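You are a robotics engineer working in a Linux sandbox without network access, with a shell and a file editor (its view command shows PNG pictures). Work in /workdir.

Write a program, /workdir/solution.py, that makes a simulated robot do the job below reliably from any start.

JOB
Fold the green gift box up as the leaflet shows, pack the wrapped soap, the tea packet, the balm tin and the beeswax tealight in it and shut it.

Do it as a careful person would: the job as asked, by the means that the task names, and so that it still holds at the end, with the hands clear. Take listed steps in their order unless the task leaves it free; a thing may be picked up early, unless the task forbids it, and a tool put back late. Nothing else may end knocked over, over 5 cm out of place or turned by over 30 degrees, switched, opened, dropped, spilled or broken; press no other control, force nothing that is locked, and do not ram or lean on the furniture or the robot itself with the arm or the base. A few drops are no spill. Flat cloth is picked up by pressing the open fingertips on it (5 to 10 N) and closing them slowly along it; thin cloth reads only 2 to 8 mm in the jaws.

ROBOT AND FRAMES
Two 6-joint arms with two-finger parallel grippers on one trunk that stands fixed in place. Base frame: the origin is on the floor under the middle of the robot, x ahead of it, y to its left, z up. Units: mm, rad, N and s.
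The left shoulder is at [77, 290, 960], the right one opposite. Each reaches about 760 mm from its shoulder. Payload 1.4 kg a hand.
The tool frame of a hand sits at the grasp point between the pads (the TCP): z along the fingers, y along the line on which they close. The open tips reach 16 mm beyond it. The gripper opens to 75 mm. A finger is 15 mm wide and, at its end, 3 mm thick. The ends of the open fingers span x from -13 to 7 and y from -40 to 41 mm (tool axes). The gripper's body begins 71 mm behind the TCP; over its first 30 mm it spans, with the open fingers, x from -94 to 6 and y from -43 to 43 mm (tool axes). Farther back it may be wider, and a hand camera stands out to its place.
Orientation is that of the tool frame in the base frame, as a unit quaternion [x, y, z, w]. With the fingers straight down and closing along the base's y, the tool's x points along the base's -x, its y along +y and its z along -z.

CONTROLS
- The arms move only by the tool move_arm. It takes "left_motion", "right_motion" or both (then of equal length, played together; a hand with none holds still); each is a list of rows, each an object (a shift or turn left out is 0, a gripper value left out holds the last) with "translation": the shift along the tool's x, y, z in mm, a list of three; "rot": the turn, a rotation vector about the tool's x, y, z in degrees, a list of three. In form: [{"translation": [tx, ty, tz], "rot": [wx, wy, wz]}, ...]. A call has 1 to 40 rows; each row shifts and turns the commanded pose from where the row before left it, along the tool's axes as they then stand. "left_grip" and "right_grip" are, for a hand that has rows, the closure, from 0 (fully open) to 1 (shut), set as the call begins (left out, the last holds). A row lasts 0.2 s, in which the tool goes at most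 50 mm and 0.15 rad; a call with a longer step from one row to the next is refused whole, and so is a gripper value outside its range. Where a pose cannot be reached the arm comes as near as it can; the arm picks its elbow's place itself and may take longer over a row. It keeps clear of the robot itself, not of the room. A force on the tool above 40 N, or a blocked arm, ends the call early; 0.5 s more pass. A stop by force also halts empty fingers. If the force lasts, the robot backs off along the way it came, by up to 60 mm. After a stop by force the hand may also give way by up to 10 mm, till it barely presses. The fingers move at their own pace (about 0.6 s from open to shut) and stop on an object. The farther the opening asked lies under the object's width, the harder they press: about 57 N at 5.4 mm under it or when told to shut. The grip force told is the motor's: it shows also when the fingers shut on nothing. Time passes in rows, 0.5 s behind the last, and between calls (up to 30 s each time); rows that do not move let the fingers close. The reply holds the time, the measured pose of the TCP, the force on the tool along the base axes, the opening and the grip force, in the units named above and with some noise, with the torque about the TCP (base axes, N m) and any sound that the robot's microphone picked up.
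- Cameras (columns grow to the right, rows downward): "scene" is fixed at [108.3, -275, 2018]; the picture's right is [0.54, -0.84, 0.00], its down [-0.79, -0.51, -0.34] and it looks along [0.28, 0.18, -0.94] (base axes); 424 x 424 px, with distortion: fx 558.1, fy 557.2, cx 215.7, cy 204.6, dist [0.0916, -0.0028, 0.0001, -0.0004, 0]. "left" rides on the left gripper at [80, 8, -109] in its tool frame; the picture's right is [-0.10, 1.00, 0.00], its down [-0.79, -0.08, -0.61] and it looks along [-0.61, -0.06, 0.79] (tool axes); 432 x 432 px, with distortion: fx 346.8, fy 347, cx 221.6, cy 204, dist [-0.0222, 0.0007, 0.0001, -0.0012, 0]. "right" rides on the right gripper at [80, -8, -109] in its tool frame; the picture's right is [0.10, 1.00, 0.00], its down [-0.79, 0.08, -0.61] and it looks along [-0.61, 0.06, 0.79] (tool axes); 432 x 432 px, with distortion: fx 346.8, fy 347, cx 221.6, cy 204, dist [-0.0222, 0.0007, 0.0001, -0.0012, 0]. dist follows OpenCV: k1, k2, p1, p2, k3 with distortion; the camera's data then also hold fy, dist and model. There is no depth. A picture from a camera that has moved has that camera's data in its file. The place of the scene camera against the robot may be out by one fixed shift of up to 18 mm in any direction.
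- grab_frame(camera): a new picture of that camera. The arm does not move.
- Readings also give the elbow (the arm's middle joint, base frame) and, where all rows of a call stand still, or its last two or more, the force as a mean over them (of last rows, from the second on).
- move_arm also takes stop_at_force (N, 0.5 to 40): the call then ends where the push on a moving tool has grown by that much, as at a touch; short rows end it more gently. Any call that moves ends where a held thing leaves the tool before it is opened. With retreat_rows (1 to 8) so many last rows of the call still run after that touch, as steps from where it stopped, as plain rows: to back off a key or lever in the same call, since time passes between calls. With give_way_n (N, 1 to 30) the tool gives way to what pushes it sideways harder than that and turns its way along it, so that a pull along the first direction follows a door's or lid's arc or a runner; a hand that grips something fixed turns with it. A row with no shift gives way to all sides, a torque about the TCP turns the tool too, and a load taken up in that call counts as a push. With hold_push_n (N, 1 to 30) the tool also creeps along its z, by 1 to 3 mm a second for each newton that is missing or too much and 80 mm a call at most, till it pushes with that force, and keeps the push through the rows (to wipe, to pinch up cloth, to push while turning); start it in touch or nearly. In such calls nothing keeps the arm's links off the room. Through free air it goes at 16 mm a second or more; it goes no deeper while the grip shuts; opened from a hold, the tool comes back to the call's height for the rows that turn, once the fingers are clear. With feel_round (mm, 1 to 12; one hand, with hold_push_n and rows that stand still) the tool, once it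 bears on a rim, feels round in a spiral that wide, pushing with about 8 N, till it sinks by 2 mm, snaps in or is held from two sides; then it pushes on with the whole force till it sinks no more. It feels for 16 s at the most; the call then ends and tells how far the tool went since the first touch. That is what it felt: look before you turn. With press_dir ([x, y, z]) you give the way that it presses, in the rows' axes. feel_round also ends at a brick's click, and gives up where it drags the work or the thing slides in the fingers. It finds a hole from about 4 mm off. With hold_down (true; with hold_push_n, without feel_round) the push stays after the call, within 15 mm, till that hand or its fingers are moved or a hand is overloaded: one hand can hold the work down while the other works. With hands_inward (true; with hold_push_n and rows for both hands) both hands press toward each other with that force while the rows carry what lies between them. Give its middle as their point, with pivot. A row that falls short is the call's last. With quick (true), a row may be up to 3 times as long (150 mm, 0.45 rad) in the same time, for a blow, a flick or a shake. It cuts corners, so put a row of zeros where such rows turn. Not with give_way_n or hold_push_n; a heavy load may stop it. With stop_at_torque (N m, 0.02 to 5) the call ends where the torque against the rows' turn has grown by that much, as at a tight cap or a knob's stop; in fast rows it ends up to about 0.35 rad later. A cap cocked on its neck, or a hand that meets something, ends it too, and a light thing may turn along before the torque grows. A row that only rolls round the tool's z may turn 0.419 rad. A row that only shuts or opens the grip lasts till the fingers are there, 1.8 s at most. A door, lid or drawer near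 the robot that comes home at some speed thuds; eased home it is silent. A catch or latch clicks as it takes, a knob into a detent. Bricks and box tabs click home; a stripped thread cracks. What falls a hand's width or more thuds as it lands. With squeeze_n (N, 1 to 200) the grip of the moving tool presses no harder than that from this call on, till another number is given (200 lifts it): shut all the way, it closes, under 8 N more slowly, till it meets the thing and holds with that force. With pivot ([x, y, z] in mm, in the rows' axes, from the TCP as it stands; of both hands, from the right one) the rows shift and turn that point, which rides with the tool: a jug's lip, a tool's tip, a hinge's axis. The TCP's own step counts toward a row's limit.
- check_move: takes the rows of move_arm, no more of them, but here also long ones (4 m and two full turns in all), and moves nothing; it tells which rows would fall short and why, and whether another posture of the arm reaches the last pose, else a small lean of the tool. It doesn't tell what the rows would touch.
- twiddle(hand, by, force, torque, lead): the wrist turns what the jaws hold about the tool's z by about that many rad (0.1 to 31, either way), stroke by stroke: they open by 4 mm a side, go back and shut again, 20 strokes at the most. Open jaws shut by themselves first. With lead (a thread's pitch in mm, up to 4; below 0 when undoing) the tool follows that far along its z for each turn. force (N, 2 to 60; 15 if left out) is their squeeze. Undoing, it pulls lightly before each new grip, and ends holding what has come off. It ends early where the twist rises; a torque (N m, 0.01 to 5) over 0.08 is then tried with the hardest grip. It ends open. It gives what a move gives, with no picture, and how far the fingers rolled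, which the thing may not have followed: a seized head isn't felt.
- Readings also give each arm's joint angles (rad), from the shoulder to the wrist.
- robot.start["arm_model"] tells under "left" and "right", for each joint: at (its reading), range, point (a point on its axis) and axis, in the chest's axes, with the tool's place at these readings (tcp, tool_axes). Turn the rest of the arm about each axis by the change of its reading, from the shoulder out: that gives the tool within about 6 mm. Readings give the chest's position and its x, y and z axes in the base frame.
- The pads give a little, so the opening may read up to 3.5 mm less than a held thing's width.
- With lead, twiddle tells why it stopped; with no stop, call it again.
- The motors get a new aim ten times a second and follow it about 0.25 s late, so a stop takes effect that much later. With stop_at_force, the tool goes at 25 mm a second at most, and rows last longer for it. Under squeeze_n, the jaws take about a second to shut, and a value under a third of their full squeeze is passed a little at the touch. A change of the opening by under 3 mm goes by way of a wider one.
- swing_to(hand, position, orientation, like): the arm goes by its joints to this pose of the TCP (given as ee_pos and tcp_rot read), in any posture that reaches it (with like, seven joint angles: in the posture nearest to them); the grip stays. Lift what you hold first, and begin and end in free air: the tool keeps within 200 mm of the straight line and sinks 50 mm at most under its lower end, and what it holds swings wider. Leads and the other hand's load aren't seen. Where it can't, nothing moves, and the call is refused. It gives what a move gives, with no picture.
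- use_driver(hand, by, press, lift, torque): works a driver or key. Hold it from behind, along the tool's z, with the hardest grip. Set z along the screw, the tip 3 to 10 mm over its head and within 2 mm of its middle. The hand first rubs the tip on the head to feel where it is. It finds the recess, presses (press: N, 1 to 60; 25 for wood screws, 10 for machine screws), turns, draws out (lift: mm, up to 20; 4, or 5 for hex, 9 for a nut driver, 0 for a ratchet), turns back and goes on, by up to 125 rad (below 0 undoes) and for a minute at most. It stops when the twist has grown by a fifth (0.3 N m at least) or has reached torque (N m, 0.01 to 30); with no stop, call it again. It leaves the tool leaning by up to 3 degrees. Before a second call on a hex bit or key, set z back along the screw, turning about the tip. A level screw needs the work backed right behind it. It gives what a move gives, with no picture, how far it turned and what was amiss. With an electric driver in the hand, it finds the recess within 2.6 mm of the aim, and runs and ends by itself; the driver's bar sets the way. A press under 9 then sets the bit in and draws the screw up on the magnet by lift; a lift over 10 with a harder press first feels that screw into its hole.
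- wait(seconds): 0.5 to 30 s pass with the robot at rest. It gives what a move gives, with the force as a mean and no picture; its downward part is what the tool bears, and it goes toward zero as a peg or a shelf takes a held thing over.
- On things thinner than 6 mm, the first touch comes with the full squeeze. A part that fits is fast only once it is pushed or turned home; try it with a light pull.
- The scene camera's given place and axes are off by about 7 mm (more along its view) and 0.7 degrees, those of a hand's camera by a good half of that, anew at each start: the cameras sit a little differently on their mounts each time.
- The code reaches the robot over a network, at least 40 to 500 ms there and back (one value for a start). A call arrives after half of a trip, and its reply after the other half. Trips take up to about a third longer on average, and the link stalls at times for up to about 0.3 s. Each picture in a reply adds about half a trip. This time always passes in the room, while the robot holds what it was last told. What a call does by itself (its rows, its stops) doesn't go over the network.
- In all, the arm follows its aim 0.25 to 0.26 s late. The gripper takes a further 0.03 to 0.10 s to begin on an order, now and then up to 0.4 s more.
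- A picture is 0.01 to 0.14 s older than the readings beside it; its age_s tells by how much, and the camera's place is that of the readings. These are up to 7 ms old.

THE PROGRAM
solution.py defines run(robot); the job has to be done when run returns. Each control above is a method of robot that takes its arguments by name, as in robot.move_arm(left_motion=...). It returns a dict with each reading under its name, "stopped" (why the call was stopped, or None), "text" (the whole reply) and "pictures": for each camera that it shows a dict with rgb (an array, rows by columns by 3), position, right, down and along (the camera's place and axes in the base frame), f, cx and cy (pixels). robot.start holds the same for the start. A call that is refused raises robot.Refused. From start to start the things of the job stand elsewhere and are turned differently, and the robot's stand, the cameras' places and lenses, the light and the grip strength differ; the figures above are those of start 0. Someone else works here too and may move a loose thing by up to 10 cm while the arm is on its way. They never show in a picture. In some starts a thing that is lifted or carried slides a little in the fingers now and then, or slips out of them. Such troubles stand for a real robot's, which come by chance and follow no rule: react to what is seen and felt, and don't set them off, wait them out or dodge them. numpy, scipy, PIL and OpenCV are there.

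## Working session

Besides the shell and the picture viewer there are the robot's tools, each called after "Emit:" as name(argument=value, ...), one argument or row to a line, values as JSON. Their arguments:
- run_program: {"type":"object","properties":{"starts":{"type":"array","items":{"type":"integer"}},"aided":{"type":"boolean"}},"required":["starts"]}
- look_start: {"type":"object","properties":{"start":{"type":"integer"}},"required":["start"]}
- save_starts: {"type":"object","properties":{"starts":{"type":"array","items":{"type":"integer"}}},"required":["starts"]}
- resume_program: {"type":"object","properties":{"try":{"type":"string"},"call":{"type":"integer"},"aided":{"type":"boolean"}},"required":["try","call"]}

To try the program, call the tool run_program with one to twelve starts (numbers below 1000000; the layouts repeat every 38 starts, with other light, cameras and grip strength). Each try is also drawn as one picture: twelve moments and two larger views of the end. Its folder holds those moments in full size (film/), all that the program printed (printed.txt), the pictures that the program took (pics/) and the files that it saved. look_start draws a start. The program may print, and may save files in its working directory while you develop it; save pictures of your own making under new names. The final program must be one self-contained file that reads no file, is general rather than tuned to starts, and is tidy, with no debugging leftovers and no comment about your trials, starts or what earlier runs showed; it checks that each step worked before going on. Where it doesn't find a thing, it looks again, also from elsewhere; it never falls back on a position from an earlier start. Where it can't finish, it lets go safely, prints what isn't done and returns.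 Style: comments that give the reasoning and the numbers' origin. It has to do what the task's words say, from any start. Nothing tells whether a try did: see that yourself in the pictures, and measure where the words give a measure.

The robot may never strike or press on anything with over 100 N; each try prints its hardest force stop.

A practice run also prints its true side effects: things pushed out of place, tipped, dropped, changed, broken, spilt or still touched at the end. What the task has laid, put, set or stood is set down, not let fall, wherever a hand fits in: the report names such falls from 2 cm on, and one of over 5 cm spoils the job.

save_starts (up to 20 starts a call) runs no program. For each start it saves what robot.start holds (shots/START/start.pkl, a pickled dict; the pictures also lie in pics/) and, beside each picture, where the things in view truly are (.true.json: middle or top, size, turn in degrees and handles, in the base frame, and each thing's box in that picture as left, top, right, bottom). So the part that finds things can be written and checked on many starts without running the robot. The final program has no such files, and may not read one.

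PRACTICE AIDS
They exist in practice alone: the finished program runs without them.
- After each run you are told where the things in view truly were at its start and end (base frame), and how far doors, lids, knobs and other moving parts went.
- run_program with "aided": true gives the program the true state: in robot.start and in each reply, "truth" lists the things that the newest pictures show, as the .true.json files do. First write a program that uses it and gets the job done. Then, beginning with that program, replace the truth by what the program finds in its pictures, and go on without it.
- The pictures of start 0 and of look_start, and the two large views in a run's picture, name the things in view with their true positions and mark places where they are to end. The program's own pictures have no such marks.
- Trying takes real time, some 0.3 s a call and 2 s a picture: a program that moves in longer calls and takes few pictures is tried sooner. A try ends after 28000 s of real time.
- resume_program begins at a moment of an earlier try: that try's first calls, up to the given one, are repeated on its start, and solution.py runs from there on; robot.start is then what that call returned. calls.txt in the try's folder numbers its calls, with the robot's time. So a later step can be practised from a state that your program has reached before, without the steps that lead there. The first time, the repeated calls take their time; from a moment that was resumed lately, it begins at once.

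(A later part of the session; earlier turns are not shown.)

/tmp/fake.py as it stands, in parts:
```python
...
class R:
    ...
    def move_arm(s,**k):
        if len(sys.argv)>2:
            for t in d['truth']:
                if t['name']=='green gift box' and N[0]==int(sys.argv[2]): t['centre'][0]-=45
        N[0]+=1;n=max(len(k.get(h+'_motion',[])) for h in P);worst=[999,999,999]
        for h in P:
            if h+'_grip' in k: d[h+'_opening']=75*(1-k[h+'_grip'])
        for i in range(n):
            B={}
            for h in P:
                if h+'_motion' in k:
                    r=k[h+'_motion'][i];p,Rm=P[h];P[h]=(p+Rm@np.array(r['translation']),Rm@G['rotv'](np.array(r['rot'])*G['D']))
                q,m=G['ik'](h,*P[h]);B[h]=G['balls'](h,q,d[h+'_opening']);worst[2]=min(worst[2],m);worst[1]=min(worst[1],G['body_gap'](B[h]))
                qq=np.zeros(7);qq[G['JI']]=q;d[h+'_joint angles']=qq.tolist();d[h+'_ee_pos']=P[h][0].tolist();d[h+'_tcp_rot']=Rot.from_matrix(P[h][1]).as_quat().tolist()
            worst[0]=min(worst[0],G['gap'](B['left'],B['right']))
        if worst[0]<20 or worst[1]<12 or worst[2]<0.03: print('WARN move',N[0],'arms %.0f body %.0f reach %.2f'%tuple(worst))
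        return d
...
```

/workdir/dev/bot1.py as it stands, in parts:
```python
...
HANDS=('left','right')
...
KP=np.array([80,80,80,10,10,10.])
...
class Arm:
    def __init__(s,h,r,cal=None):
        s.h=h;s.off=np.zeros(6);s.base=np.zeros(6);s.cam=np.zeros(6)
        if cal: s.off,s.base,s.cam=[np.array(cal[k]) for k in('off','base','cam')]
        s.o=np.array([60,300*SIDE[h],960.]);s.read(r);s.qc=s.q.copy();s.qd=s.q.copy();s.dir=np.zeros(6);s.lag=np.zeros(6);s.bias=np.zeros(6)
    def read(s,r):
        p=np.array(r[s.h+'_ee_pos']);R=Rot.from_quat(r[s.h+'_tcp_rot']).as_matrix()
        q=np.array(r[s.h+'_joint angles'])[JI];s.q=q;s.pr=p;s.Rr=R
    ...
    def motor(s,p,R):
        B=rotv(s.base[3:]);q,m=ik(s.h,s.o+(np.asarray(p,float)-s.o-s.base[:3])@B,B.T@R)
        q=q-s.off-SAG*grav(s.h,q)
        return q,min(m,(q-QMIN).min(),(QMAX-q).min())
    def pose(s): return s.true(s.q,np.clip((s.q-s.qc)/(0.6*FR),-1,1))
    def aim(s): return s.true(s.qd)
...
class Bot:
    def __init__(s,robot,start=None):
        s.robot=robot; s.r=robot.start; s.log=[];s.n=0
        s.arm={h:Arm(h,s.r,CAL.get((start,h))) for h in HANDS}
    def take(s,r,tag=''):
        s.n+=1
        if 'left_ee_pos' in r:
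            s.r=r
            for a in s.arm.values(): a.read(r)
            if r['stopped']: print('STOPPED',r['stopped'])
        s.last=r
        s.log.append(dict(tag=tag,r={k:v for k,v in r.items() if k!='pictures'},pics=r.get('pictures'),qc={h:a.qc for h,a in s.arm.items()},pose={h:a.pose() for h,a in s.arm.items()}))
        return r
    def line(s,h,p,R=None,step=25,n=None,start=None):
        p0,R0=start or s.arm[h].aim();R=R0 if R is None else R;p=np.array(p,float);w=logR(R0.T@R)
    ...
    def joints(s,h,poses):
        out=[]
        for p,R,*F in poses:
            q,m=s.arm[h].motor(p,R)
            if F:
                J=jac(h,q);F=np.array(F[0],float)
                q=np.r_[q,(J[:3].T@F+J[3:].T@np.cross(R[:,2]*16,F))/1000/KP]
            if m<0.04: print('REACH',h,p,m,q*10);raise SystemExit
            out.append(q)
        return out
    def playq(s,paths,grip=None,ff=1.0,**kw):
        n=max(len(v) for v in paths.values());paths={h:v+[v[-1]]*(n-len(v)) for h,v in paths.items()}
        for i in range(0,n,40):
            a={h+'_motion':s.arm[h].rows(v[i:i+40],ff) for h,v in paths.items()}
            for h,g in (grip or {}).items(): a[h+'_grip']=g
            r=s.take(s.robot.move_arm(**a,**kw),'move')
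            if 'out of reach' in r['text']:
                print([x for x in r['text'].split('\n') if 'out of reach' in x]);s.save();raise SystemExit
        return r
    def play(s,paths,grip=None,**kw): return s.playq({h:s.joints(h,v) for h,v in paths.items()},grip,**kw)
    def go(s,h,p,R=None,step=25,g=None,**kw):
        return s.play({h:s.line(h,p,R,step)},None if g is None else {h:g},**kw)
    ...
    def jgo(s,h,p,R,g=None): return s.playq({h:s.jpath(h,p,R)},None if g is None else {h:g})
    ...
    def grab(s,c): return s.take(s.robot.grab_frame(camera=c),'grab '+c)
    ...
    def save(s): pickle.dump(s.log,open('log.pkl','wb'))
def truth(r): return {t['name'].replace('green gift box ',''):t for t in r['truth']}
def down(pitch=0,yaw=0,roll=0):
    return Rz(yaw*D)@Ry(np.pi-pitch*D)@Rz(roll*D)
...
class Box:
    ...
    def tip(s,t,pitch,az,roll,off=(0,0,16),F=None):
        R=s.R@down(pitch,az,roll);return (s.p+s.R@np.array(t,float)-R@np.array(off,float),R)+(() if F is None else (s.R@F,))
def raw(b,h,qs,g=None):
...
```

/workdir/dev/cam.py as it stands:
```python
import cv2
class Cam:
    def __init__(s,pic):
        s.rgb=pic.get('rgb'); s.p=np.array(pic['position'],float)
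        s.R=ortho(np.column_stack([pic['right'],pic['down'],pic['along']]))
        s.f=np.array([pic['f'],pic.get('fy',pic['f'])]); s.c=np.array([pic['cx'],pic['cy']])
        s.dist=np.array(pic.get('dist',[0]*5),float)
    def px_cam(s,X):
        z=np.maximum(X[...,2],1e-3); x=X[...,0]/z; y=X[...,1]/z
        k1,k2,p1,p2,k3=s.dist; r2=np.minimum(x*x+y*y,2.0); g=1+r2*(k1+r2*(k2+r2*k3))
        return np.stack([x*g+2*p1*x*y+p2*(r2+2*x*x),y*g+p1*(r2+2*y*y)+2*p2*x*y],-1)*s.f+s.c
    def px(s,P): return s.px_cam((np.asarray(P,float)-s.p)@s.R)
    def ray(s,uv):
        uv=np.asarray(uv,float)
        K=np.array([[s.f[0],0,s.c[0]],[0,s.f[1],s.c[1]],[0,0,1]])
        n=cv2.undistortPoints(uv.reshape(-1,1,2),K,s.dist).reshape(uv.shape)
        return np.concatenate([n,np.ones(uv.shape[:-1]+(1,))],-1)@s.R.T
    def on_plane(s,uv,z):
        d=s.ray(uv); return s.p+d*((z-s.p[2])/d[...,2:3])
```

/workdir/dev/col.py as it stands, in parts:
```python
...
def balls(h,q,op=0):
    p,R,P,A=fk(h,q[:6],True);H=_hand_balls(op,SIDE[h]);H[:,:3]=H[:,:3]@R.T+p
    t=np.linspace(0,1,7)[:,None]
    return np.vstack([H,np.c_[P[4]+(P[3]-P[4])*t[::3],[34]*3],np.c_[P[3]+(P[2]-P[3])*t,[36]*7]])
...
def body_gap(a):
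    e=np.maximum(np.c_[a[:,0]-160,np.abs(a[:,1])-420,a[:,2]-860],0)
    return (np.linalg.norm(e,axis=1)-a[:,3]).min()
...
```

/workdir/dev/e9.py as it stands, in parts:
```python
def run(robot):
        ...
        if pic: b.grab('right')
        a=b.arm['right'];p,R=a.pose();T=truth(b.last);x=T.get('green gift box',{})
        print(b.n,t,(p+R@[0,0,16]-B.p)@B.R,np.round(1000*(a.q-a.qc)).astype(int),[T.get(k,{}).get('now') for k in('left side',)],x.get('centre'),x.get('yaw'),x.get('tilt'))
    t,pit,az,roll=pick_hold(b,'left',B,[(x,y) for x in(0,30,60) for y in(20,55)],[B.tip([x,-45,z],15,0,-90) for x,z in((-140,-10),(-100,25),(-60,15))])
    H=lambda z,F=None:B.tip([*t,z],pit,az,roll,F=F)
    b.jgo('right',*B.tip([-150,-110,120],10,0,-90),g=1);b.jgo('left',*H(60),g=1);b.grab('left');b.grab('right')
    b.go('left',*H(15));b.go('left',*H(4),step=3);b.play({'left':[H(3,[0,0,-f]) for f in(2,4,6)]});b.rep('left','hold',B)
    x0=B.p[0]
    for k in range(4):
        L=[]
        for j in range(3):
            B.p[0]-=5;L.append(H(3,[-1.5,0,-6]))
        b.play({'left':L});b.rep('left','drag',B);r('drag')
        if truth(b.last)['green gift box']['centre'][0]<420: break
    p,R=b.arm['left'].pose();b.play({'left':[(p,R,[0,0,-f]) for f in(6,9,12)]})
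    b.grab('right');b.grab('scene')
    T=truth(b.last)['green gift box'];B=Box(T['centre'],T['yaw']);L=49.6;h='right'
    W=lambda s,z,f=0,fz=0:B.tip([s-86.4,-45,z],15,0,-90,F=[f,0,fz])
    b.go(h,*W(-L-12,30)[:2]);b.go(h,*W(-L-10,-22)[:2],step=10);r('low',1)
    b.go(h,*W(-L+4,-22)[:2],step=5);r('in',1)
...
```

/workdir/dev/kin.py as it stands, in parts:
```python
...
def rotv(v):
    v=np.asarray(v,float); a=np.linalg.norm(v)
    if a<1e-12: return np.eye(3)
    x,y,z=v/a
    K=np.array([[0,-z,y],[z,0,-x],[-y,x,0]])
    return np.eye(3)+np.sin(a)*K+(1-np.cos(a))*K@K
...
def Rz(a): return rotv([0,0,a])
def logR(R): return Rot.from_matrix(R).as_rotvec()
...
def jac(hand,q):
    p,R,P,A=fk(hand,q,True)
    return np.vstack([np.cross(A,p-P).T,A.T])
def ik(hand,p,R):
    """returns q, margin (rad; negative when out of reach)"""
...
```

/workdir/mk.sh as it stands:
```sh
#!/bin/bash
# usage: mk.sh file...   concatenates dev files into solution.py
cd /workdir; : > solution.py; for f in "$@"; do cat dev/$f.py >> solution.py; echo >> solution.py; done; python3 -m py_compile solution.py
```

```bash
cd /workdir; cat dev/e12.py; cat dev/off.py; cat dev/fit0.py | head -40
```

```text
def force(a,fr):
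    J=jac(a.h,a.q);tau=KP*(a.qc-a.q-fr)
    R=fk(a.h,a.q)[1];Jt=J[:3]+np.cross(J[3:].T,R[:,2]*16).T
    w=1/(KP*FR)
    return np.linalg.lstsq(Jt.T/1000*w[:,None],tau*w,rcond=None)[0]
def run(robot):
    b=Bot(robot,30);T=truth(b.r)['green gift box'];B=Box(T['centre'],T['yaw']);h='right';A=b.arm[h];prev=[A.q.copy()]
    def r(t,pic=False,off=(0,0,16)):
        if pic: b.grab('right')
        a=b.arm['right'];p,R=a.pose();T=truth(b.last);x=T.get('green gift box',{});z=R[:,2]@B.R
        F=force(a,FR*np.clip((a.q-prev[0])/.002,-1,1));prev[0]=a.q.copy()
        print(b.n,t,(p+R@off-B.p)@B.R,np.round(1000*(a.q-a.qc)).astype(int),F@B.R,[T.get(k,{}).get('now') for k in('left side',)],x.get('centre'),x.get('yaw'),x.get('tilt'))
    b.jgo('left',[300,300,950],down(10,0))
    H=lambda x,y,z,F=None:B.tip([x,y,z],0,14,0,F=F)
    b.jgo(h,*H(-20,-210,60),g=1);b.go(h,*H(-20,-210,10));b.go(h,*H(-20,-210,0),step=3);b.play({h:[H(-20,-210,0,[0,0,-f]) for f in(3,6,9)]});r('table')
    for k in range(3):
        b.play({h:[H(-20+2.5*(8*k+j),-210-1*(8*k+j),0,[3,0,-9]) for j in range(1,9)]});r('slide')
    p,R=A.pose();b.play({h:[(p,R)]*2+[(p+[0,0,20],R),(p+[0,0,50],R)]})
    b.jgo(h,*H(0,30,60),g=0);b.grab(h);b.go(h,*H(0,30,12));b.go(h,*H(0,30,4),step=3);b.play({h:[H(0,30,3,[0,0,-f]) for f in(3,6,9)]});r('card')
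    for k in range(12):
        L=[]
        for j in range(4):
            B.p[0]-=3;L.append(H(0,30,3,[-3,0,-9]))
        b.play({h:L});r('drag')
        if truth(b.last)['green gift box']['centre'][0]<425: break
    p,R=b.arm[h].pose();b.play({h:[(p,R)]*2+[(p+[0,0,20],R),(p+[0,0,50],R)]});b.grab(h)
    T=truth(b.last)['green gift box'];B=Box(T['centre'],T['yaw'])
    W=lambda x,z,pit=21,F=None:B.tip([x,-20,z],pit,20,-90,F=F)
    b.jgo(h,*W(-145,60),g=1)
    t,pit,az,roll=pick_hold(b,'left',B,[(x,y) for x in(-20,10) for y in(10,25)],[W(x,z) for x,z in((-130,-10),(-100,25),(-65,20))],pitches=(30,45))
    G=lambda z,F=None:B.tip([*t,z],pit,az,roll,F=F)
    b.jgo('left',*G(60),g=1);b.go('left',*G(15));b.go('left',*G(4),step=3);b.play({'left':[G(3,[0,0,-f]) for f in(4,8,12,16)]});b.rep('left','hold',B)
    b.go(h,*W(-143,-22),step=10);b.go(h,*W(-128,-20),step=5);r('in',1)
    I=np.zeros(6)
    def servo(x,z,tag):
        q=A.motor(*W(x,z))[0];q0=A.qd
        b.playq({h:[np.r_[q0+(q-q0)*k,I] for k in(.33,.67,1)]})
        for it in range(2):
            e=q-A.q
            if np.linalg.norm(jac(h,q)[:3]@e)<4: break
            I[:]=np.clip(I+e*.9,-.2,.2);b.playq({h:[np.r_[q,I]]*2})
        r(tag)
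    for x,z in ((-124,-14),(-120,-6),(-116,2),(-113,8),(-111,14)): servo(x,z,z)
    rr=30
    arc=lambda th:(-86.4-rr*np.cos(th*D)-3*np.sin(th*D),rr*np.sin(th*D)+3*abs(np.cos(th*D)))
    t0=30
    for th in (45,70,90,110,130):
        for t in np.linspace(t0,th,1+int(np.ceil((th-t0)/15)))[1:]: servo(*arc(t),'a%d'%t)
        if th==90: b.take(robot.wait(seconds=5));r('held',1)
        I0=I.copy();ts=np.arange(th-5,max(th-60,10),-5);I[:]=0
        b.playq({h:[np.r_[A.motor(*W(*arc(t)))[0],I0*max(0,1-k/4)] for k,t in enumerate(ts)]});r('rel');t0=ts[-1]
        b.take(robot.wait(seconds=6));r('wait')
    b.save()
import sys,json,glob,pickle,os
from PIL import Image
exec(open('/workdir/dev/kin.py').read());exec(open('/workdir/dev/cam.py').read())
np.set_printoptions(precision=2,suppress=True,linewidth=200)
def loadpic(f):
    d=json.load(open(f.replace('.png','.json')));d['rgb']=np.array(Image.open(f).convert('RGB'));return d
def topview(c,x0=100,x1=900,y0=-700,y1=600,res=2.,z=731):
    xs=np.arange(x1,x0,-res);ys=np.arange(y1,y0,-res)
    P=np.stack(np.broadcast_arrays(xs[:,None],ys[None,:],z),-1)
    uv=c.px(P).astype(np.float32)
    return cv2.remap(c.rgb,uv[...,0],uv[...,1],cv2.INTER_LINEAR)
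def grid(ims,cols,out):
    h=max(i.shape[0] for i in ims);w=max(i.shape[1] for i in ims)
    W=np.zeros((h*((len(ims)+cols-1)//cols),w*cols,3),np.uint8)
    for k,i in enumerate(ims): W[(k//cols)*h:(k//cols)*h+i.shape[0],(k%cols)*w:(k%cols)*w+i.shape[1]]=i
    Image.fromarray(W).save(out)
def boxview(c,ctr,yaw,res=0.5,z=733,x=(-150,150),y=(-190,300)):
    ys=np.arange(y[0],y[1],res);xs=np.arange(x[0],x[1],res)
    P=np.stack(np.broadcast_arrays(xs[:,None],ys[None,:],0.),-1)@Rz(yaw).T+[ctr[0],ctr[1],z]
    uv=c.px(P).astype(np.float32)
    return cv2.remap(c.rgb,uv[...,0],uv[...,1],cv2.INTER_CUBIC)
def drawgrid(im,res=0.5,x=(-150,150),y=(-190,300),step=50):
    im=im.copy()
    for v in range(-300,301,step):
        a=int((v-x[0])/res);b=int((v-y[0])/res)
        if 0<=a<im.shape[0]: im[a,::4]=255;cv2.putText(im,str(v),(0,a),0,0.4,(255,255,0))
        if 0<=b<im.shape[1]: im[::4,b]=255;cv2.putText(im,str(v),(b,10),0,0.4,(255,255,0))
    return im
def boxtruth(i):
    T={}
    for f in glob.glob(f'/workdir/shots/{i}/pics/*.true.json'):
        for t in json.load(open(f))['things']: T[t['name']]=t
    c=np.array(T['green gift box']['centre']);yaw=T['green gift box']['yaw']*D
    for n in('green gift box lid flap',):
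        if n in T: d=np.array(T[n]['handles'][0])-c;yaw=np.arctan2(-d[0],d[1])
    return c,yaw
HALF=[(0,-173.3),(30.5,-173.3),(32,-176),(64,-176),(65.5,-173.3),(82.5,-173.3),(84.7,-126),(91,-125.2),(124.5,-125.2),(134.5,-104.5),(134.5,-67),(136,-66),(136,66),(134.5,67),(134.5,102.5),(125,122),(91,122),(92,128),(107,140),(118,157),(124,169.5),(124,224),(84.5,238.5),(84,246),(77.5,248),(67,287.5),(0,287.5)]
def outline_pts(half,step=4):
    poly=np.array(half+[(-x,y) for x,y in half[-2:0:-1]],float)
    P=[];N=[]
    for a,b in zip(poly,np.roll(poly,-1,0)):
        L=np.linalg.norm(b-a)
        if L<8: continue
        t=(b-a)/L;n=int(L//step)
        for k in range(n):
            P.append(a+(b-a)*(k+.5)/n);N.append([t[1],-t[0]])
    for s in (1,-1):
        pass
    return np.c_[P,np.zeros(len(P))],np.c_[N,np.zeros(len(P))]
def greenness(rgb):
    f=rgb.astype(np.float32)
    return (f[...,1]-f[...,0])/(f[...,1]+f[...,0]+20)
def samp(im,uv):
    uv=uv.astype(np.float32)
    return cv2.remap(im,uv[...,0],uv[...,1],cv2.INTER_LINEAR,borderMode=cv2.BORDER_REPLICATE)
def fit_flat(c,Rb,pb,P,N,ranges=(40,30,20,12,8,5,4,3,3),dbg=None):
    """adjust box pose (Rb,pb) in the camera's nominal frame"""
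    g=greenness(c.rgb);H,W=g.shape
    v=c.rgb.max(-1).astype(np.float32);sat=c.rgb.max(-1).astype(int)-c.rgb.min(-1)
    fing=cv2.dilate(cv2.morphologyEx(((sat<22)&(v<130)&(g<0.08)).astype(np.uint8),cv2.MORPH_OPEN,np.ones((7,7))),np.ones((5,5))).astype(np.float32)
    x=np.zeros(6)
    def X(x,P): return (P@Rb.T+pb-c.p)@rotv(x[3:]).T+c.p+x[:3]
    for rg in ranges:
        uv=c.px(X(x,P));n=c.px(X(x,P+N))-uv
        t=c.px(X(x,P+np.cross(N,[0,0,1])))-uv;t/=np.linalg.norm(t,axis=1)[:,None]
        m=np.c_[t[:,1],-t[:,0]];m*=np.sign((m*n).sum(1))[:,None]
        s=np.arange(-rg-2,rg+2.1,0.5)
        S=uv[:,None]+m[:,None]*s[None,:,None]
        G=samp(g,S);dG=G[:,:-6]-G[:,6:];ss=s[3:-3]
        dG=dG*(G[:,:-6]>0.08)*(G[:,6:]<0.06)*(samp(fing,S)[:,6:]<0.1)
        dG*=((S>1)&(S<[W-2,H-2])).all(-1)[:,6:]&((S>1)&(S<[W-2,H-2])).all(-1)[:,:-6]
        k=(dG*np.exp(-0.5*(ss/rg)**2)).argmax(1);ar=np.arange(len(k));ok=dG[ar,k]>0.12
        w=np.maximum(dG-0.5*dG[ar,k][:,None],0)*(np.abs(ss[None]-ss[k][:,None])<2.1);off=(w*ss).sum(1)/(w.sum(1)+1e-9)
        tgt=uv+m*off[:,None]
        for it in range(4):
            f=lambda x:((c.px(X(x,P[ok]))-tgt[ok])*m[ok]).sum(1)
```

```bash
cd /workdir; python3 - <<'E'
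s=open('dev/bot1.py').read()
s=s.replace("""                J=jac(h,q);F=np.array(F[0],float)
                q=np.r_[q,(J[:3].T@F+J[3:].T@np.cross(R[:,2]*16,F))/1000/KP]""","""                J=jac(h,q);off=np.array(F[1] if len(F)>1 else (0,0,16),float);F=np.array(F[0],float)
                q=np.r_[q,(J[:3].T@F+J[3:].T@np.cross(R@off,F))/1000/KP]""")
s=s.replace("""+(() if F is None else (s.R@F,))""","""+(() if F is None else (s.R@F,off))""")
s+='''
def settle(b,h,p,R,tol=1.5,its=3,gain=0.8):
    a=b.arm[h]
    for it in range(its):
        pp,RR=a.pose();q=a.motor(p,R)[0];e=q-a.motor(pp,RR)[0]
        if np.linalg.norm(pp-p)<tol and np.linalg.norm(logR(RR.T@R))<0.012: break
        big=np.abs(e)>0.003
        qc=np.where(big,a.q+e*gain+FR*np.sign(e),a.qc)
        a.dir=np.where(big,np.sign(e),a.dir);a.qd=q;a.bias=qc-q-(FR+BL)*a.dir
        b.playq({h:[q]*2})
'''
open('dev/bot1.py','w').write(s)
E
cat > dev/e15.py <<'E'
def bridge(b,h,B,hinge,az,L,name,N=24,sq=10,bias=0.5,tilts=(0,4,8,14,22,32),op=70):
    A=b.arm[h];u=B.R@Rz(az*D)[:,0];ez=np.array([0,0,1.]);k=np.cross(u,ez);H=B.p+B.R@np.r_[hinge,0]
    def W(sg,tilt,z,F=None,o=op):
        R=rotv(k*tilt*D)@np.column_stack([np.cross(sg*u,-ez),sg*u,-ez]);off=np.array([0,-sg*(o/2+1.5),16])
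        return (H+u*(L+4-op-1.5)+ez*(3+z)-R@off,R)+(() if F is None else (np.array([0,0,-F]),off))
    sg=max((1,-1),key=lambda g:min(min(A.motor(*W(g,t,0))[1],0.4)+0.002*min(body_gap(balls(h,A.motor(*W(g,t,0))[0],op)),50) for t in(0,tilts[-1])))
    t0=-np.arcsin(3/op)/D-bias
    def r(tag):
        p,R=A.pose();o=b.r[h+'_opening'];T=truth(b.last)
        f=[p+R@[0,s*sg*o/2,16]-H for s in(-1,1)]
        print(' ',tag,'in %.1f/%.1f out %.1f/%.1f'%(f[0]@u,f[0][2],f[1]@u,f[1][2]),'tilt %.1f'%(np.arcsin(sg*R[2,1])/D),'op',o,b.r[h+'_grip_force'],'ang',T.get(name,{}).get('now'),T.get('green gift box',{}).get('centre'))
    print(name,h,sg,N,sq,bias)
    b.jgo(h,*W(sg,t0,50),g=1-op/75);b.grab(h);b.go(h,*W(sg,t0,8),step=12);settle(b,h,*W(sg,t0,7));r('above')
    b.play({h:[W(sg,t0,z) for z in(4,1,0)]+[W(sg,t0,0,N*f) for f in(.25,.5,.75,1,1)]});r('down')
    b.play({h:[W(sg,t0,0,N)]*7},{h:1},squeeze_n=sq);r('squeezed')
    o=b.r[h+'_opening']
    if o>L:
        for t in tilts:
            b.play({h:[W(sg,x,0,N,o) for x in np.linspace(t0,t,4)[1:]]});t0=t;r('t%d'%t)
            if b.r[h+'_opening']<L-8: break
        b.grab(h)
    b.play({h:[W(sg,t0,0,N*f,o) for f in(.7,.4,.2,0)]},{h:0},squeeze_n=200);r('open');A.bias[:]=0
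    p,R=A.aim();b.go(h,p-R[:,2]*50,R);b.grab(h);r('off')
def run(robot):
    b=Bot(robot,19);B=Box([396,-121],9.1)
    def upd():
        T=truth(b.last).get('green gift box')
        if T: B.__init__(T['centre'],T['yaw'])
    b.jgo('left',[300,330,950],down(10,0))
    bridge(b,'right',B,[86.4,0],0,49.6,'right side');upd()
    bridge(b,'right',B,[-86.4,0],180,49.6,'left side',N=24,sq=8,bias=0);upd()
    b.jgo('right',[300,-330,950],down(10,0))
    bridge(b,'left',B,[82,195],0,42,'right lid wing',op=64);upd()
    bridge(b,'left',B,[0,246],90,41.5,'lid flap',op=64,bias=-0.5);upd()
    b.save()
E
./mk.sh kin cam cal0 col bot1 e15; python3 /tmp/fake.py 19 | grep -E "WARN|REACH|hold|Error|side|lid"
```

```text
right side right -1 24 10 0.5
REACH right [ 500.4 -104.3  797.1] 0.0065016426136566 [  4.9  13.4   4.   15.3  15.5 -13.3]
```

```bash
cd /workdir; python3 - <<'E'
s=open('dev/e15.py').read()
s=s.replace("op=70):","op=70,lean=0):")
s=s.replace("R=rotv(k*tilt*D)@np.column_stack([np.cross(sg*u,-ez),sg*u,-ez]);off=np.array([0,-sg*(o/2+1.5),16])","R=rotv(k*tilt*D)@rotv(u*lean*D)@np.column_stack([np.cross(sg*u,-ez),sg*u,-ez]);off=np.array([-5*np.sign(R[2,0])*(lean!=0),-sg*(o/2+1.5),16])")
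s=s.replace("f=[p+R@[0,s*sg*o/2,16]","f=[p+R@[W(sg,0,0,1)[3][0],s*sg*o/2,16]")
s=s.replace("[86.4,0],0,49.6,'right side')","[86.4,-30],0,49.6,'right side',lean=15)")
open('dev/e15.py','w').write(s)
E
./mk.sh kin cam cal0 col bot1 e15; python3 /tmp/fake.py 19 | grep -E "WARN|REACH|hold|Error|side|lid"
```

```text
right side right 1 24 10 0.5
left side right -1 24 8 0
right lid wing left 1 24 10 0.5
lid flap left 1 24 10 -0.5
```

Emit:
run_program(
  starts=[19],
  aided=true,
)

```text
start 19: the program ran to its end; ended at 54 s after 32 calls; force stops 1, the hardest at 40 N; side effects: none; picture: runs/023_start19/film.png
truly, at the start (base frame, mm): green gift box middle [396.0, -121.0, 731.0], turned 9.0 degrees; wrapped soap middle [287.0, 224.0, 739.0], turned -91.0 degrees; green gift box inside top [395.0, -120.0, 733.0], turned 9.0 degrees; tea packet middle [340.0, 333.0, 739.0], turned -2.0 degrees; balm tin middle [415.0, 407.0, 739.0], turned -110.0 degrees; beeswax tealight middle [462.0, 180.0, 738.0], turned -125.0 degrees; green gift box left back ear middle [272.0, -47.0, 731.0], turned to 0.0 degrees (shut 90.0, open 0.0); green gift box left lid wing middle [268.0, 46.0, 731.0], turned to 0.0 degrees (shut 90.0, open 0.0); green gift box lid flap middle [354.0, 142.0, 731.0], turned to 0.0 degrees (shut 90.0, open 0.0); green gift box back wall middle [381.0, -29.0, 731.0], turned to -0.0 degrees (shut 90.0, open 0.0); green gift box lid middle [367.0, 59.0, 731.0], turned to -0.0 degrees (shut 90.0, open 0.0); green gift box left side middle [286.0, -139.0, 731.0], turned to 0.0 degrees (shut 90.0, open 0.0); green gift box right lid wing middle [466.0, 77.0, 731.0], turned to 0.0 degrees (shut 90.0, open 0.0); green gift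 box left front ear middle [301.0, -232.0, 731.0], turned to -0.0 degrees (shut 90.0, open 0.0); green gift box right back ear middle [491.0, -12.0, 731.0], turned to 0.0 degrees (shut 90.0, open 0.0); mould tube middle [302.0, 520.0, 772.0], turned -90.0 degrees
truly, at the end (base frame, mm): green gift box middle [401.0, -120.0, 731.0], turned 9.0 degrees; wrapped soap middle [287.0, 224.0, 739.0], turned -91.0 degrees; green gift box inside top [401.0, -119.0, 733.0], turned 9.0 degrees; tea packet middle [340.0, 333.0, 739.0], turned -2.0 degrees; balm tin middle [415.0, 407.0, 739.0], turned -110.0 degrees; beeswax tealight middle [462.0, 180.0, 738.0], turned -125.0 degrees; green gift box left side middle [291.0, -137.0, 732.0], turned to 0.2 degrees (shut 90.0, open 0.0); green gift box back wall middle [387.0, -28.0, 732.0], turned to -0.0 degrees (shut 90.0, open 0.0); green gift box left back ear middle [277.0, -45.0, 732.0], turned to 0.2 degrees (shut 90.0, open 0.0); green gift box front wall middle [415.0, -213.0, 732.0], turned to 0.0 degrees (shut 90.0, open 0.0); green gift box left front ear middle [306.0, -231.0, 732.0], turned to 0.0 degrees (shut 90.0, open 0.0); green gift box wall top middle [420.0, -241.0, 732.0], turned to -0.0 degrees (shut 90.0, open 0.0); green gift box right side middle [511.0, -103.0, 732.0], turned to 0.3 degrees (shut 90.0, open 0.0); green gift box inner wall middle [424.0, -268.0, 732.0], turned to -0.0 degrees (shut 90.0, open 0.0); green gift box lid middle [373.0, 60.0, 731.0], turned to -0.0 degrees (shut 90.0, open 0.0); green gift box right back ear middle [496.0, -11.0, 732.0], turned to 0.0 degrees (shut 90.0, open 0.0)
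truly, parts that move: green gift box left back ear turns from 90 (shut) to 0 (open) degrees: 0 at the start, 0 to 0.2 on the way, 0.2 at the end; green gift box left lid wing turns from 90 (shut) to 0 (open) degrees: 0 at the start, 0 to 0 on the way, 0 at the end; green gift box lid flap turns from 90 (shut) to 0 (open) degrees: 0 at the start, 0 to 0 on the way, 0 at the end; green gift box back wall turns from 90 (shut) to 0 (open) degrees: -0 at the start, -0 to 0.1 on the way, -0 at the end; green gift box lid turns from 90 (shut) to 0 (open) degrees: -0 at the start, -0 to -0 on the way, -0 at the end; green gift box left side turns from 90 (shut) to 0 (open) degrees: 0 at the start, 0 to 0.2 on the way, 0.2 at the end; green gift box right lid wing turns from 90 (shut) to 0 (open) degrees: 0 at the start, 0 to 0.3 on the way, 0.3 at the end; green gift box left front ear turns from 90 (shut) to 0 (open) degrees: -0 at the start, -0 to -0 on the way, 0 at the end
right side right 1 24 10 0.5
  above in -15.7/10.5 out 54.2/7.1 tilt -2.8 op 70.0 0.1 ang 0.0 [396.0, -121.0, 731.0]
  down in -16.0/1.3 out 53.1/-1.3 tilt -2.1 op 69.2 0.0 ang 0.0 [396.0, -122.0, 731.0]
  squeezed in -12.1/1.1 out 51.7/-0.9 tilt -1.8 op 63.9 10.5 ang 0.2 [399.0, -121.0, 731.0]
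  t0 in -12.7/1.7 out 50.8/3.6 tilt 1.7 op 63.5 9.8 ang 5.0 [399.0, -121.0, 731.0]
  t4 in -13.3/1.8 out 50.0/8.0 tilt 5.6 op 63.6 8.6 ang 10.0 [399.0, -121.0, 731.0]
  t8 in -11.5/1.9 out 38.0/9.1 tilt 8.3 op 50.1 0.2 ang 0.2 [399.0, -121.0, 731.0]
  t14 in -9.7/2.2 out 14.9/7.5 tilt 12.2 op 25.2 0.0 ang 0.3 [401.0, -122.0, 731.0]
  open in -8.5/3.3 out 62.9/26.2 tilt 17.7 op 75.0 0.2 ang 0.3 [402.0, -121.0, 732.0]
  off in -29.5/49.0 out 43.0/68.3 tilt 14.9 op 75.0 0.1 ang 0.3 [399.0, -121.0, 731.0]
left side right -1 24 8 0
  above in -12.7/8.8 out 57.3/6.3 tilt -2.0 op 70.1 0.1 ang 0.0 [399.0, -121.0, 731.0]
  down in -4.6/-2.5 out 64.9/-3.2 tilt -0.5 op 69.5 0.0 ang 0.1 [399.0, -121.0, 731.0]
STOPPED stopped in row 1 (right hand): the force on the tool passed its limit at 40 N (the readings are from after the stop); the commanded pose is now the measured one
  squeezed in -11.3/2.1 out 47.5/-0.7 tilt -2.8 op 58.9 5.7 ang 0.2 [398.0, -121.0, 731.0]
  t0 in -27.8/10.3 out 32.2/8.0 tilt -2.2 op 60.0 0.0 ang 0.2 [401.0, -120.0, 731.0]
  t4 in -41.1/13.9 out 18.9/12.6 tilt -1.2 op 60.0 0.0 ang 0.2 [401.0, -120.0, 731.0]
  t8 in -54.0/15.2 out 6.0/15.4 tilt 0.2 op 60.0 0.1 ang 0.2 [401.0, -120.0, 731.0]
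  t14 in -72.9/16.2 out -13.0/18.4 tilt 2.2 op 60.0 0.0 ang 0.2 [401.0, -120.0, 731.0]
  t22 in -96.7/14.7 out -36.9/19.9 tilt 5.0 op 60.0 0.1 ang 0.2 [401.0, -120.0, 731.0]
  t32 in -126.7/6.2 out -67.4/15.3 tilt 8.8 op 60.0 0.0 ang 0.2 [401.0, -120.0, 731.0]
  open in -71.8/36.0 out -2.6/64.9 tilt 22.7 op 75.0 0.1 ang 0.2 [401.0, -120.0, 731.0]
REACH right [ 340.1 -130.3  805.4] 0.012414083375043461 [ 3.6  9.3 13.3 15.2 14.7 16.4]
```

```bash
cd /workdir; python3 - <<'E'
s=open('dev/bot1.py').read()
s=s.replace("""            if 'out of reach' in r['text']:""","""            if r['stopped']:
                for h in paths:
                    a=s.arm[h];a.qc=ik(h,a.pr,a.Rr)[0];a.qd=a.qc.copy();a.dir[:]=0;a.bias[:]=0
                break
            if 'out of reach' in r['text']:""")
open('dev/bot1.py','w').write(s)
E
cat > dev/br.py <<'E'
EZ=np.array([0,0,1.])
class Bridge:
    def __init__(s,b,B,hinges,az,L,name,hands=HANDS,op=73,tmax=40,gapo=4):
        s.b,s.L,s.name,s.op=b,L,name,op;s.u=B.R@Rz(az*D)[:,0];s.k=np.cross(s.u,EZ);s.d=op+1.5-L-gapo;best=[]
        for s.h in hands:
            for hp in hinges:
                s.H=B.p+B.R@np.r_[hp,0]
                for s.sg in(1,-1):
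                    for s.lean in(0,15,-15,25,-25,35,-35):
                        m=9
                        for t,z in((0,0),(tmax,0),(0,50)):
                            q,x=b.arm[s.h].motor(*s.W(t,z));m=min(m,x,(body_gap(balls(s.h,q,op))-10)*0.01 if x>0 else 9)
                        best.append((min(m,0.25)-abs(s.lean)*0.002,m,s.h,s.H,s.sg,s.lean))
        _,m,s.h,s.H,s.sg,s.lean=max(best,key=lambda v:v[0]);s.A=b.arm[s.h];print(name,s.h,'margin %.2f'%m,s.sg,s.lean)
    def W(s,tilt,z=0,F=None,o=None):
        o=s.op if o is None else o;u=s.u
        R0=rotv(u*s.lean*D)@np.column_stack([np.cross(s.sg*u,-EZ),s.sg*u,-EZ]);R=rotv(s.k*tilt*D)@R0
        off=np.array([-5*np.sign(R0[2,0])*(s.lean!=0),-s.sg*(o/2+1.5),16])
        return (s.H-u*s.d+EZ*(3+z)-R@off,R)+(() if F is None else (np.array([0,0,-F]),off))
    def r(s,tag):
        b,h=s.b,s.h;p,R=s.A.pose();o=b.r[h+'_opening'];T=truth(b.last)
        f=[p+R@[s.W(0,0,1)[3][0],k*s.sg*o/2,16]-s.H for k in(-1,1)];F=np.array(b.r[h+'_force']);M=np.array(b.r[h+'_torque'])+np.cross(p-s.H-f[0],F)/1000
        print(' ',tag,'in %.0f/%.0f out %.0f/%.0f'%(f[0]@s.u,f[0][2],f[1]@s.u,f[1][2]),'tilt %.1f'%(np.arcsin(s.sg*R[2,1])/D),'op',o,b.r[h+'_grip_force'],'F %.0f %.0f M %.2f'%(F@s.u,F[2],M@s.k),'ang',T.get(s.name,{}).get('now'))
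    def tilt(s,t,sq=None,g=None,o=None):
        o0=s.o;s.o=o or s.b.r[s.h+'_opening'];n=int(max(3,abs(t-s.t)/3))
        s.b.play({s.h:[s.W(s.t+(t-s.t)*k/n,0,s.N,o0+(s.o-o0)*k/n) for k in range(1,n+1)]},None if g is None else {s.h:g},**({'squeeze_n':sq} if sq else {}));s.t=t;s.r('t%d'%t)
    def land(s,N=15,bias=0.3):
        b,h,W=s.b,s.h,s.W;s.N=N;s.t=t0=-np.arcsin(3/s.op)/D-bias;s.o=s.op
        b.jgo(h,*W(t0,50),g=1-s.op/75);b.grab(h);b.go(h,*W(t0,8),step=12);settle(b,h,*W(t0,6));s.r('above')
        b.play({h:[W(t0,z) for z in(4,2,0,-2,-3)]+[W(t0,0,N*f) for f in(.25,.5,.75,1,1)]});s.r('down')
        b.play({h:[W(t0,0,N)]*6},{h:1},squeeze_n=8);s.r('squeezed')
        return b.r[h+'_opening']>s.L+3
    def leave(s,g=0):
        b,h=s.b,s.h
        b.play({h:[s.W(s.t,0,s.N*f,s.op) for f in(1,1,.7,.4,.2,0)]},{h:g},squeeze_n=200);s.r('open');s.A.bias[:]=0
        p,R=s.A.aim();b.go(h,p+EZ*60,R);b.grab(h);s.r('off')
E
cat > dev/e16.py <<'E'
def run(robot):
    b=Bot(robot,19);B=Box([396,-121],9.1)
    def upd():
        T=truth(b.last).get('green gift box')
        if T: B.__init__(T['centre'],T['yaw']);print(T['centre'],T['yaw'])
    b.jgo('left',[300,330,950],down(10,0))
    for hs,az,name,h in(([[86.4,y] for y in(-40,0,40)],0,'right side','right'),([[-86.4,y] for y in(-40,0,40)],180,'left side','left')):
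        if h=='left': b.jgo('right',[300,-400,950],down(10,-20))
        s=Bridge(b,B,hs,az,49.6,name,[h])
        if s.land():
            for t,sq in((2,8),(5,13),(8,16),(11,18),(15,18),(20,18),(28,14),(38,10)):
                s.tilt(t,sq)
                if b.r[h+'_opening']<45: break
            else:
                for k in range(2):
                    s.tilt(s.t,g=0,o=75);s.tilt(2);s.tilt(2,6,1);s.tilt(14);s.tilt(26);s.tilt(38)
                    if b.r[h+'_opening']<35: s.tilt(38,15);s.tilt(38,25);break
        s.leave();upd()
    b.save()
E
./mk.sh kin cam cal0 col bot1 br e16; sed -i "s/d\[h+'_opening'\]=75\*(1-k\[h+'_grip'\])/d[h+'_opening']=max(75*(1-k[h+'_grip']),60 if k.get('squeeze_n',200)<30 else 0)/" /tmp/fake.py; python3 /tmp/fake.py 19 | grep -E "WARN|REACH|hold|Error|side|lid"
```

```text
right side right margin 0.37 1 0
left side left margin 0.41 -1 25
```

Emit:
run_program(
  starts=[19],
  aided=true,
)

```text
start 19: the program ran to its end; ended at 60 s after 30 calls; force stops 0; side effects: none; picture: runs/024_start19/film.png
truly, at the start (base frame, mm): green gift box middle [396.0, -121.0, 731.0], turned 9.0 degrees; wrapped soap middle [287.0, 224.0, 739.0], turned -91.0 degrees; green gift box inside top [395.0, -120.0, 733.0], turned 9.0 degrees; tea packet middle [340.0, 333.0, 739.0], turned -2.0 degrees; balm tin middle [415.0, 407.0, 739.0], turned -110.0 degrees; beeswax tealight middle [462.0, 180.0, 738.0], turned -125.0 degrees; green gift box left back ear middle [272.0, -47.0, 731.0], turned to 0.0 degrees (shut 90.0, open 0.0); green gift box left lid wing middle [268.0, 46.0, 731.0], turned to 0.0 degrees (shut 90.0, open 0.0); green gift box lid flap middle [354.0, 142.0, 731.0], turned to 0.0 degrees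 (shut 90.0, open 0.0); green gift box back wall middle [381.0, -29.0, 731.0], turned to -0.0 degrees (shut 90.0, open 0.0); green gift box lid middle [367.0, 59.0, 731.0], turned to -0.0 degrees (shut 90.0, open 0.0); green gift box left side middle [286.0, -139.0, 731.0], turned to 0.0 degrees (shut 90.0, open 0.0); green gift box right lid wing middle [466.0, 77.0, 731.0], turned to 0.0 degrees (shut 90.0, open 0.0); green gift box left front ear middle [301.0, -232.0, 731.0], turned to -0.0 degrees (shut 90.0, open 0.0); green gift box right back ear middle [491.0, -12.0, 731.0], turned to 0.0 degrees (shut 90.0, open 0.0); mould tube middle [302.0, 520.0, 772.0], turned -90.0 degrees
truly, at the end (base frame, mm): green gift box middle [407.0, -120.0, 732.0], turned 9.0 degrees; wrapped soap middle [287.0, 224.0, 739.0], turned -91.0 degrees; green gift box inside top [407.0, -118.0, 733.0], turned 9.0 degrees; tea packet middle [340.0, 333.0, 739.0], turned -2.0 degrees; balm tin middle [415.0, 407.0, 739.0], turned -110.0 degrees; beeswax tealight middle [462.0, 180.0, 738.0], turned -125.0 degrees; green gift box left side middle [297.0, -137.0, 732.0], turned to 2.1 degrees (shut 90.0, open 0.0); green gift box left back ear middle [283.0, -45.0, 732.0], turned to 0.2 degrees (shut 90.0, open 0.0); green gift box back wall middle [393.0, -27.0, 732.0], turned to -0.0 degrees (shut 90.0, open 0.0); green gift box left front ear middle [312.0, -231.0, 732.0], turned to -0.0 degrees (shut 90.0, open 0.0); green gift box left lid wing middle [280.0, 48.0, 732.0], turned to 0.0 degrees (shut 90.0, open 0.0); green gift box front wall middle [422.0, -213.0, 732.0], turned to 0.1 degrees (shut 90.0, open 0.0); green gift box lid middle [379.0, 60.0, 732.0], turned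 to 0.0 degrees (shut 90.0, open 0.0); green gift box wall top middle [426.0, -240.0, 732.0], turned to -0.0 degrees (shut 90.0, open 0.0); green gift box inner wall middle [430.0, -267.0, 732.0], turned to -0.0 degrees (shut 90.0, open 0.0); green gift box lid flap middle [366.0, 143.0, 731.0], turned to -0.0 degrees (shut 90.0, open 0.0)
truly, parts that move: green gift box left back ear turns from 90 (shut) to 0 (open) degrees: 0 at the start, 0 to 0.2 on the way, 0.2 at the end; green gift box left lid wing turns from 90 (shut) to 0 (open) degrees: 0 at the start, 0 to 0 on the way, 0 at the end; green gift box lid flap turns from 90 (shut) to 0 (open) degrees: 0 at the start, 0 to 0 on the way, -0 at the end; green gift box back wall turns from 90 (shut) to 0 (open) degrees: -0 at the start, -0 to 0.2 on the way, -0 at the end; green gift box lid turns from 90 (shut) to 0 (open) degrees: -0 at the start, -0 to -0 on the way, 0 at the end; green gift box left side turns from 90 (shut) to 0 (open) degrees: 0 at the start, 0 to 18.1 on the way, 2.1 at the end; green gift box right lid wing turns from 90 (shut) to 0 (open) degrees: 0 at the start, 0 to 0.1 on the way, 0.1 at the end; green gift box left front ear turns from 90 (shut) to 0 (open) degrees: -0 at the start, -0 to -0 on the way, -0 at the end
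right side right margin 0.37 1 0
  above in -21/8 out 54/5 tilt -2.9 op 75.1 0.1 F -0 1 M 0.04 ang 0.0
  down in -19/3 out 56/-0 tilt -2.4 op 74.8 0.1 F -3 10 M 0.81 ang 0.0
  squeezed in -13/2 out 51/-0 tilt -2.1 op 64.5 6.8 F 1 12 M -0.01 ang 0.0
  t2 in -13/2 out 51/6 tilt 3.2 op 63.9 5.4 F 4 14 M -0.20 ang 7.1
  t5 in -12/2 out 41/7 tilt 5.4 op 52.7 0.1 F 3 13 M -0.05 ang 0.2
  t8 in -9/3 out 20/7 tilt 8.1 op 28.7 0.2 F 2 14 M 0.02 ang 0.2
  open in -9/3 out 64/16 tilt 10.0 op 74.9 0.0 F -3 1 M 0.09 ang 0.2
  off in -16/61 out 58/72 tilt 8.8 op 75.0 0.1 F -0 -2 M -0.01 ang 0.2
[397.0, -122.0, 732.0] 8.0
left side left margin 0.37 -1 25
  above in -20/10 out 55/6 tilt -2.8 op 74.9 0.2 F 1 1 M 0.09 ang -0.0
  down in -21/5 out 54/2 tilt -2.8 op 74.5 0.2 F -2 10 M 0.59 ang -0.0
  squeezed in -5/5 out 51/3 tilt -2.1 op 55.5 4.7 F -1 11 M -0.01 ang 0.7
  t2 in -2/3 out 51/8 tilt 5.0 op 53.1 10.4 F 6 20 M -0.36 ang 8.5
  t5 in -3/3 out 49/11 tilt 7.9 op 53.2 9.4 F 5 19 M -0.40 ang 12.1
  t8 in 2/4 out 48/14 tilt 11.6 op 46.9 12.6 F 6 18 M -0.40 ang 15.2
  t11 in 4/4 out 47/16 tilt 15.5 op 44.3 15.5 F 7 18 M -0.44 ang 18.1
  open in -3/5 out 70/22 tilt 13.3 op 74.8 0.1 F -1 1 M 0.05 ang 1.9
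  off in -14/65 out 60/79 tilt 10.8 op 75.0 0.1 F 1 -2 M -0.05 ang 2.1
[407.0, -120.0, 732.0] 9.0
```

```bash
cd /workdir; python3 - <<'E'
s=open('dev/br.py').read()
s=s.replace("""        b.play({h:[W(t0,0,N)]*6},{h:1},squeeze_n=8);s.r('squeezed')""","""        for k in range(4):
            if s.M<0.25: break
            s.tilt(s.t+0.8)
        b.play({h:[W(s.t,0,N,s.op-4)]*6},{h:1},squeeze_n=8);s.r('squeezed')""")
s=s.replace("        print(' ',tag","        s.M=M@s.k;print(' ',tag").replace("op=73","op=75").replace("N=15","N=21")
open('dev/br.py','w').write(s)
s=open('dev/e16.py').read()
s=s.replace("((2,8),(5,13),(8,16),(11,18),(15,18),(20,18),(28,14),(38,10))","((s.t,16),(4,16),(10,16),(16,16),(22,16),(30,14),(38,10))").replace("<45","<35")
open('dev/e16.py','w').write(s)
E
./mk.sh kin cam cal0 col bot1 br e16; python3 /tmp/fake.py 19 | grep -E "WARN|REACH|hold|Error|side|lid"
```

```text
right side right margin 0.38 1 0
left side left margin 0.41 -1 25
```

Emit:
run_program(
  starts=[19],
  aided=true,
)

```text
start 19: the program ran to its end; ended at 56 s after 33 calls; force stops 0; side effects: none; picture: runs/025_start19/film.png
truly, at the start (base frame, mm): green gift box middle [396.0, -121.0, 731.0], turned 9.0 degrees; wrapped soap middle [287.0, 224.0, 739.0], turned -91.0 degrees; green gift box inside top [395.0, -120.0, 733.0], turned 9.0 degrees; tea packet middle [340.0, 333.0, 739.0], turned -2.0 degrees; balm tin middle [415.0, 407.0, 739.0], turned -110.0 degrees; beeswax tealight middle [462.0, 180.0, 738.0], turned -125.0 degrees; green gift box left back ear middle [272.0, -47.0, 731.0], turned to 0.0 degrees (shut 90.0, open 0.0); green gift box left lid wing middle [268.0, 46.0, 731.0], turned to 0.0 degrees (shut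 90.0, open 0.0); green gift box lid flap middle [354.0, 142.0, 731.0], turned to 0.0 degrees (shut 90.0, open 0.0); green gift box back wall middle [381.0, -29.0, 731.0], turned to -0.0 degrees (shut 90.0, open 0.0); green gift box lid middle [367.0, 59.0, 731.0], turned to -0.0 degrees (shut 90.0, open 0.0); green gift box left side middle [286.0, -139.0, 731.0], turned to 0.0 degrees (shut 90.0, open 0.0); green gift box right lid wing middle [466.0, 77.0, 731.0], turned to 0.0 degrees (shut 90.0, open 0.0); green gift box left front ear middle [301.0, -232.0, 731.0], turned to -0.0 degrees (shut 90.0, open 0.0); green gift box right back ear middle [491.0, -12.0, 731.0], turned to 0.0 degrees (shut 90.0, open 0.0); mould tube middle [302.0, 520.0, 772.0], turned -90.0 degrees
truly, at the end (base frame, mm): green gift box middle [394.0, -122.0, 731.0], turned 8.0 degrees; wrapped soap middle [287.0, 224.0, 739.0], turned -91.0 degrees; green gift box inside top [393.0, -120.0, 733.0], turned 8.0 degrees; tea packet middle [340.0, 333.0, 739.0], turned -2.0 degrees; balm tin middle [415.0, 407.0, 739.0], turned -110.0 degrees; green gift box left side middle [284.0, -137.0, 734.0], turned to 4.8 degrees (shut 90.0, open 0.0); green gift box left back ear middle [271.0, -45.0, 734.0], turned to 0.1 degrees (shut 90.0, open 0.0); green gift box back wall middle [380.0, -29.0, 731.0], turned to 0.0 degrees (shut 90.0, open 0.0); green gift box left front ear middle [297.0, -231.0, 734.0], turned to 0.1 degrees (shut 90.0, open 0.0); green gift box left lid wing middle [268.0, 47.0, 732.0], turned to 0.0 degrees (shut 90.0, open 0.0); green gift box front wall middle [407.0, -215.0, 732.0], turned to 0.2 degrees (shut 90.0, open 0.0); green gift box lid middle [368.0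, 59.0, 731.0], turned to 0.0 degrees (shut 90.0, open 0.0); green gift box wall top middle [411.0, -242.0, 732.0], turned to -0.0 degrees (shut 90.0, open 0.0); green gift box inner wall middle [415.0, -269.0, 732.0], turned to -0.0 degrees (shut 90.0, open 0.0); green gift box right lid wing middle [467.0, 76.0, 732.0], turned to 0.0 degrees (shut 90.0, open 0.0); green gift box lid flap middle [356.0, 142.0, 731.0], turned to 0.0 degrees (shut 90.0, open 0.0)
truly, parts that move: green gift box left back ear turns from 90 (shut) to 0 (open) degrees: 0 at the start, 0 to 0.1 on the way, 0.1 at the end; green gift box left lid wing turns from 90 (shut) to 0 (open) degrees: 0 at the start, 0 to 0 on the way, 0 at the end; green gift box lid flap turns from 90 (shut) to 0 (open) degrees: 0 at the start, 0 to 0 on the way, 0 at the end; green gift box back wall turns from 90 (shut) to 0 (open) degrees: -0 at the start, -0 to 0.2 on the way, 0 at the end; green gift box lid turns from 90 (shut) to 0 (open) degrees: -0 at the start, -0.2 to -0 on the way, 0 at the end; green gift box left side turns from 90 (shut) to 0 (open) degrees: 0 at the start, 0 to 17.2 on the way, 4.8 at the end; green gift box right lid wing turns from 90 (shut) to 0 (open) degrees: 0 at the start, 0 to 0 on the way, 0 at the end; green gift box left front ear turns from 90 (shut) to 0 (open) degrees: -0 at the start, -0 to 0.1 on the way, 0.1 at the end
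right side right margin 0.38 1 0
  above in -20/10 out 55/7 tilt -2.3 op 75.1 0.1 F 2 1 M -0.01 ang 0.0
  down in -20/2 out 54/-1 tilt -2.2 op 74.1 0.1 F -6 16 M 1.38 ang 0.0
  t-1 in -20/2 out 55/-0 tilt -1.4 op 75.0 0.0 F 4 20 M -0.02 ang 0.0
  squeezed in -17/2 out 49/1 tilt -1.2 op 65.2 11.3 F 3 20 M -0.04 ang 1.3
  t-1 in -17/2 out 48/1 tilt -0.6 op 65.0 15.0 F 1 19 M 0.02 ang 2.3
  t4 in -18/2 out 47/8 tilt 5.0 op 64.9 12.8 F 3 19 M -0.19 ang 10.0
  t10 in -11/3 out 45/15 tilt 12.1 op 57.7 7.0 F 2 16 M -0.15 ang 18.4
  t16 in -9/2 out 24/12 tilt 16.9 op 34.4 0.2 F 1 16 M 0.03 ang 3.2
  open in -9/3 out 62/27 tilt 18.2 op 74.6 0.1 F -2 2 M 0.14 ang 3.2
  off in -17/62 out 55/84 tilt 17.0 op 74.7 0.1 F -1 -2 M 0.04 ang 3.2
[394.0, -122.0, 732.0] 8.0
left side left margin 0.38 -1 25
  above in -20/9 out 54/6 tilt -2.5 op 74.9 0.0 F -1 3 M 0.17 ang 0.2
  down in -19/3 out 55/-0 tilt -2.1 op 74.4 0.1 F -5 17 M 0.74 ang 0.2
  t-1 in -18/3 out 56/1 tilt -1.5 op 74.8 0.0 F 2 21 M -0.29 ang 0.2
  squeezed in -18/2 out 50/1 tilt -1.2 op 68.1 11.7 F 2 23 M -0.26 ang 0.3
  t-1 in -19/3 out 49/1 tilt -1.3 op 67.5 14.1 F 4 25 M -0.25 ang 0.4
  t4 in -19/3 out 48/8 tilt 4.2 op 67.2 12.4 F 3 24 M -0.38 ang 8.5
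  t10 in -15/4 out 46/15 tilt 10.8 op 62.3 9.9 F 4 22 M -0.46 ang 17.2
  t16 in -12/3 out 35/18 tilt 17.2 op 48.8 0.1 F 1 22 M -0.07 ang 4.8
  t22 in -10/3 out 14/13 tilt 22.5 op 26.2 0.1 F 3 20 M -0.29 ang 4.8
  open in -9/6 out 59/36 tilt 23.9 op 75.0 0.0 F -3 0 M 0.07 ang 4.8
  off in -20/64 out 50/92 tilt 21.7 op 75.1 0.1 F -0 -1 M -0.06 ang 4.8
[394.0, -122.0, 731.0] 8.0
```

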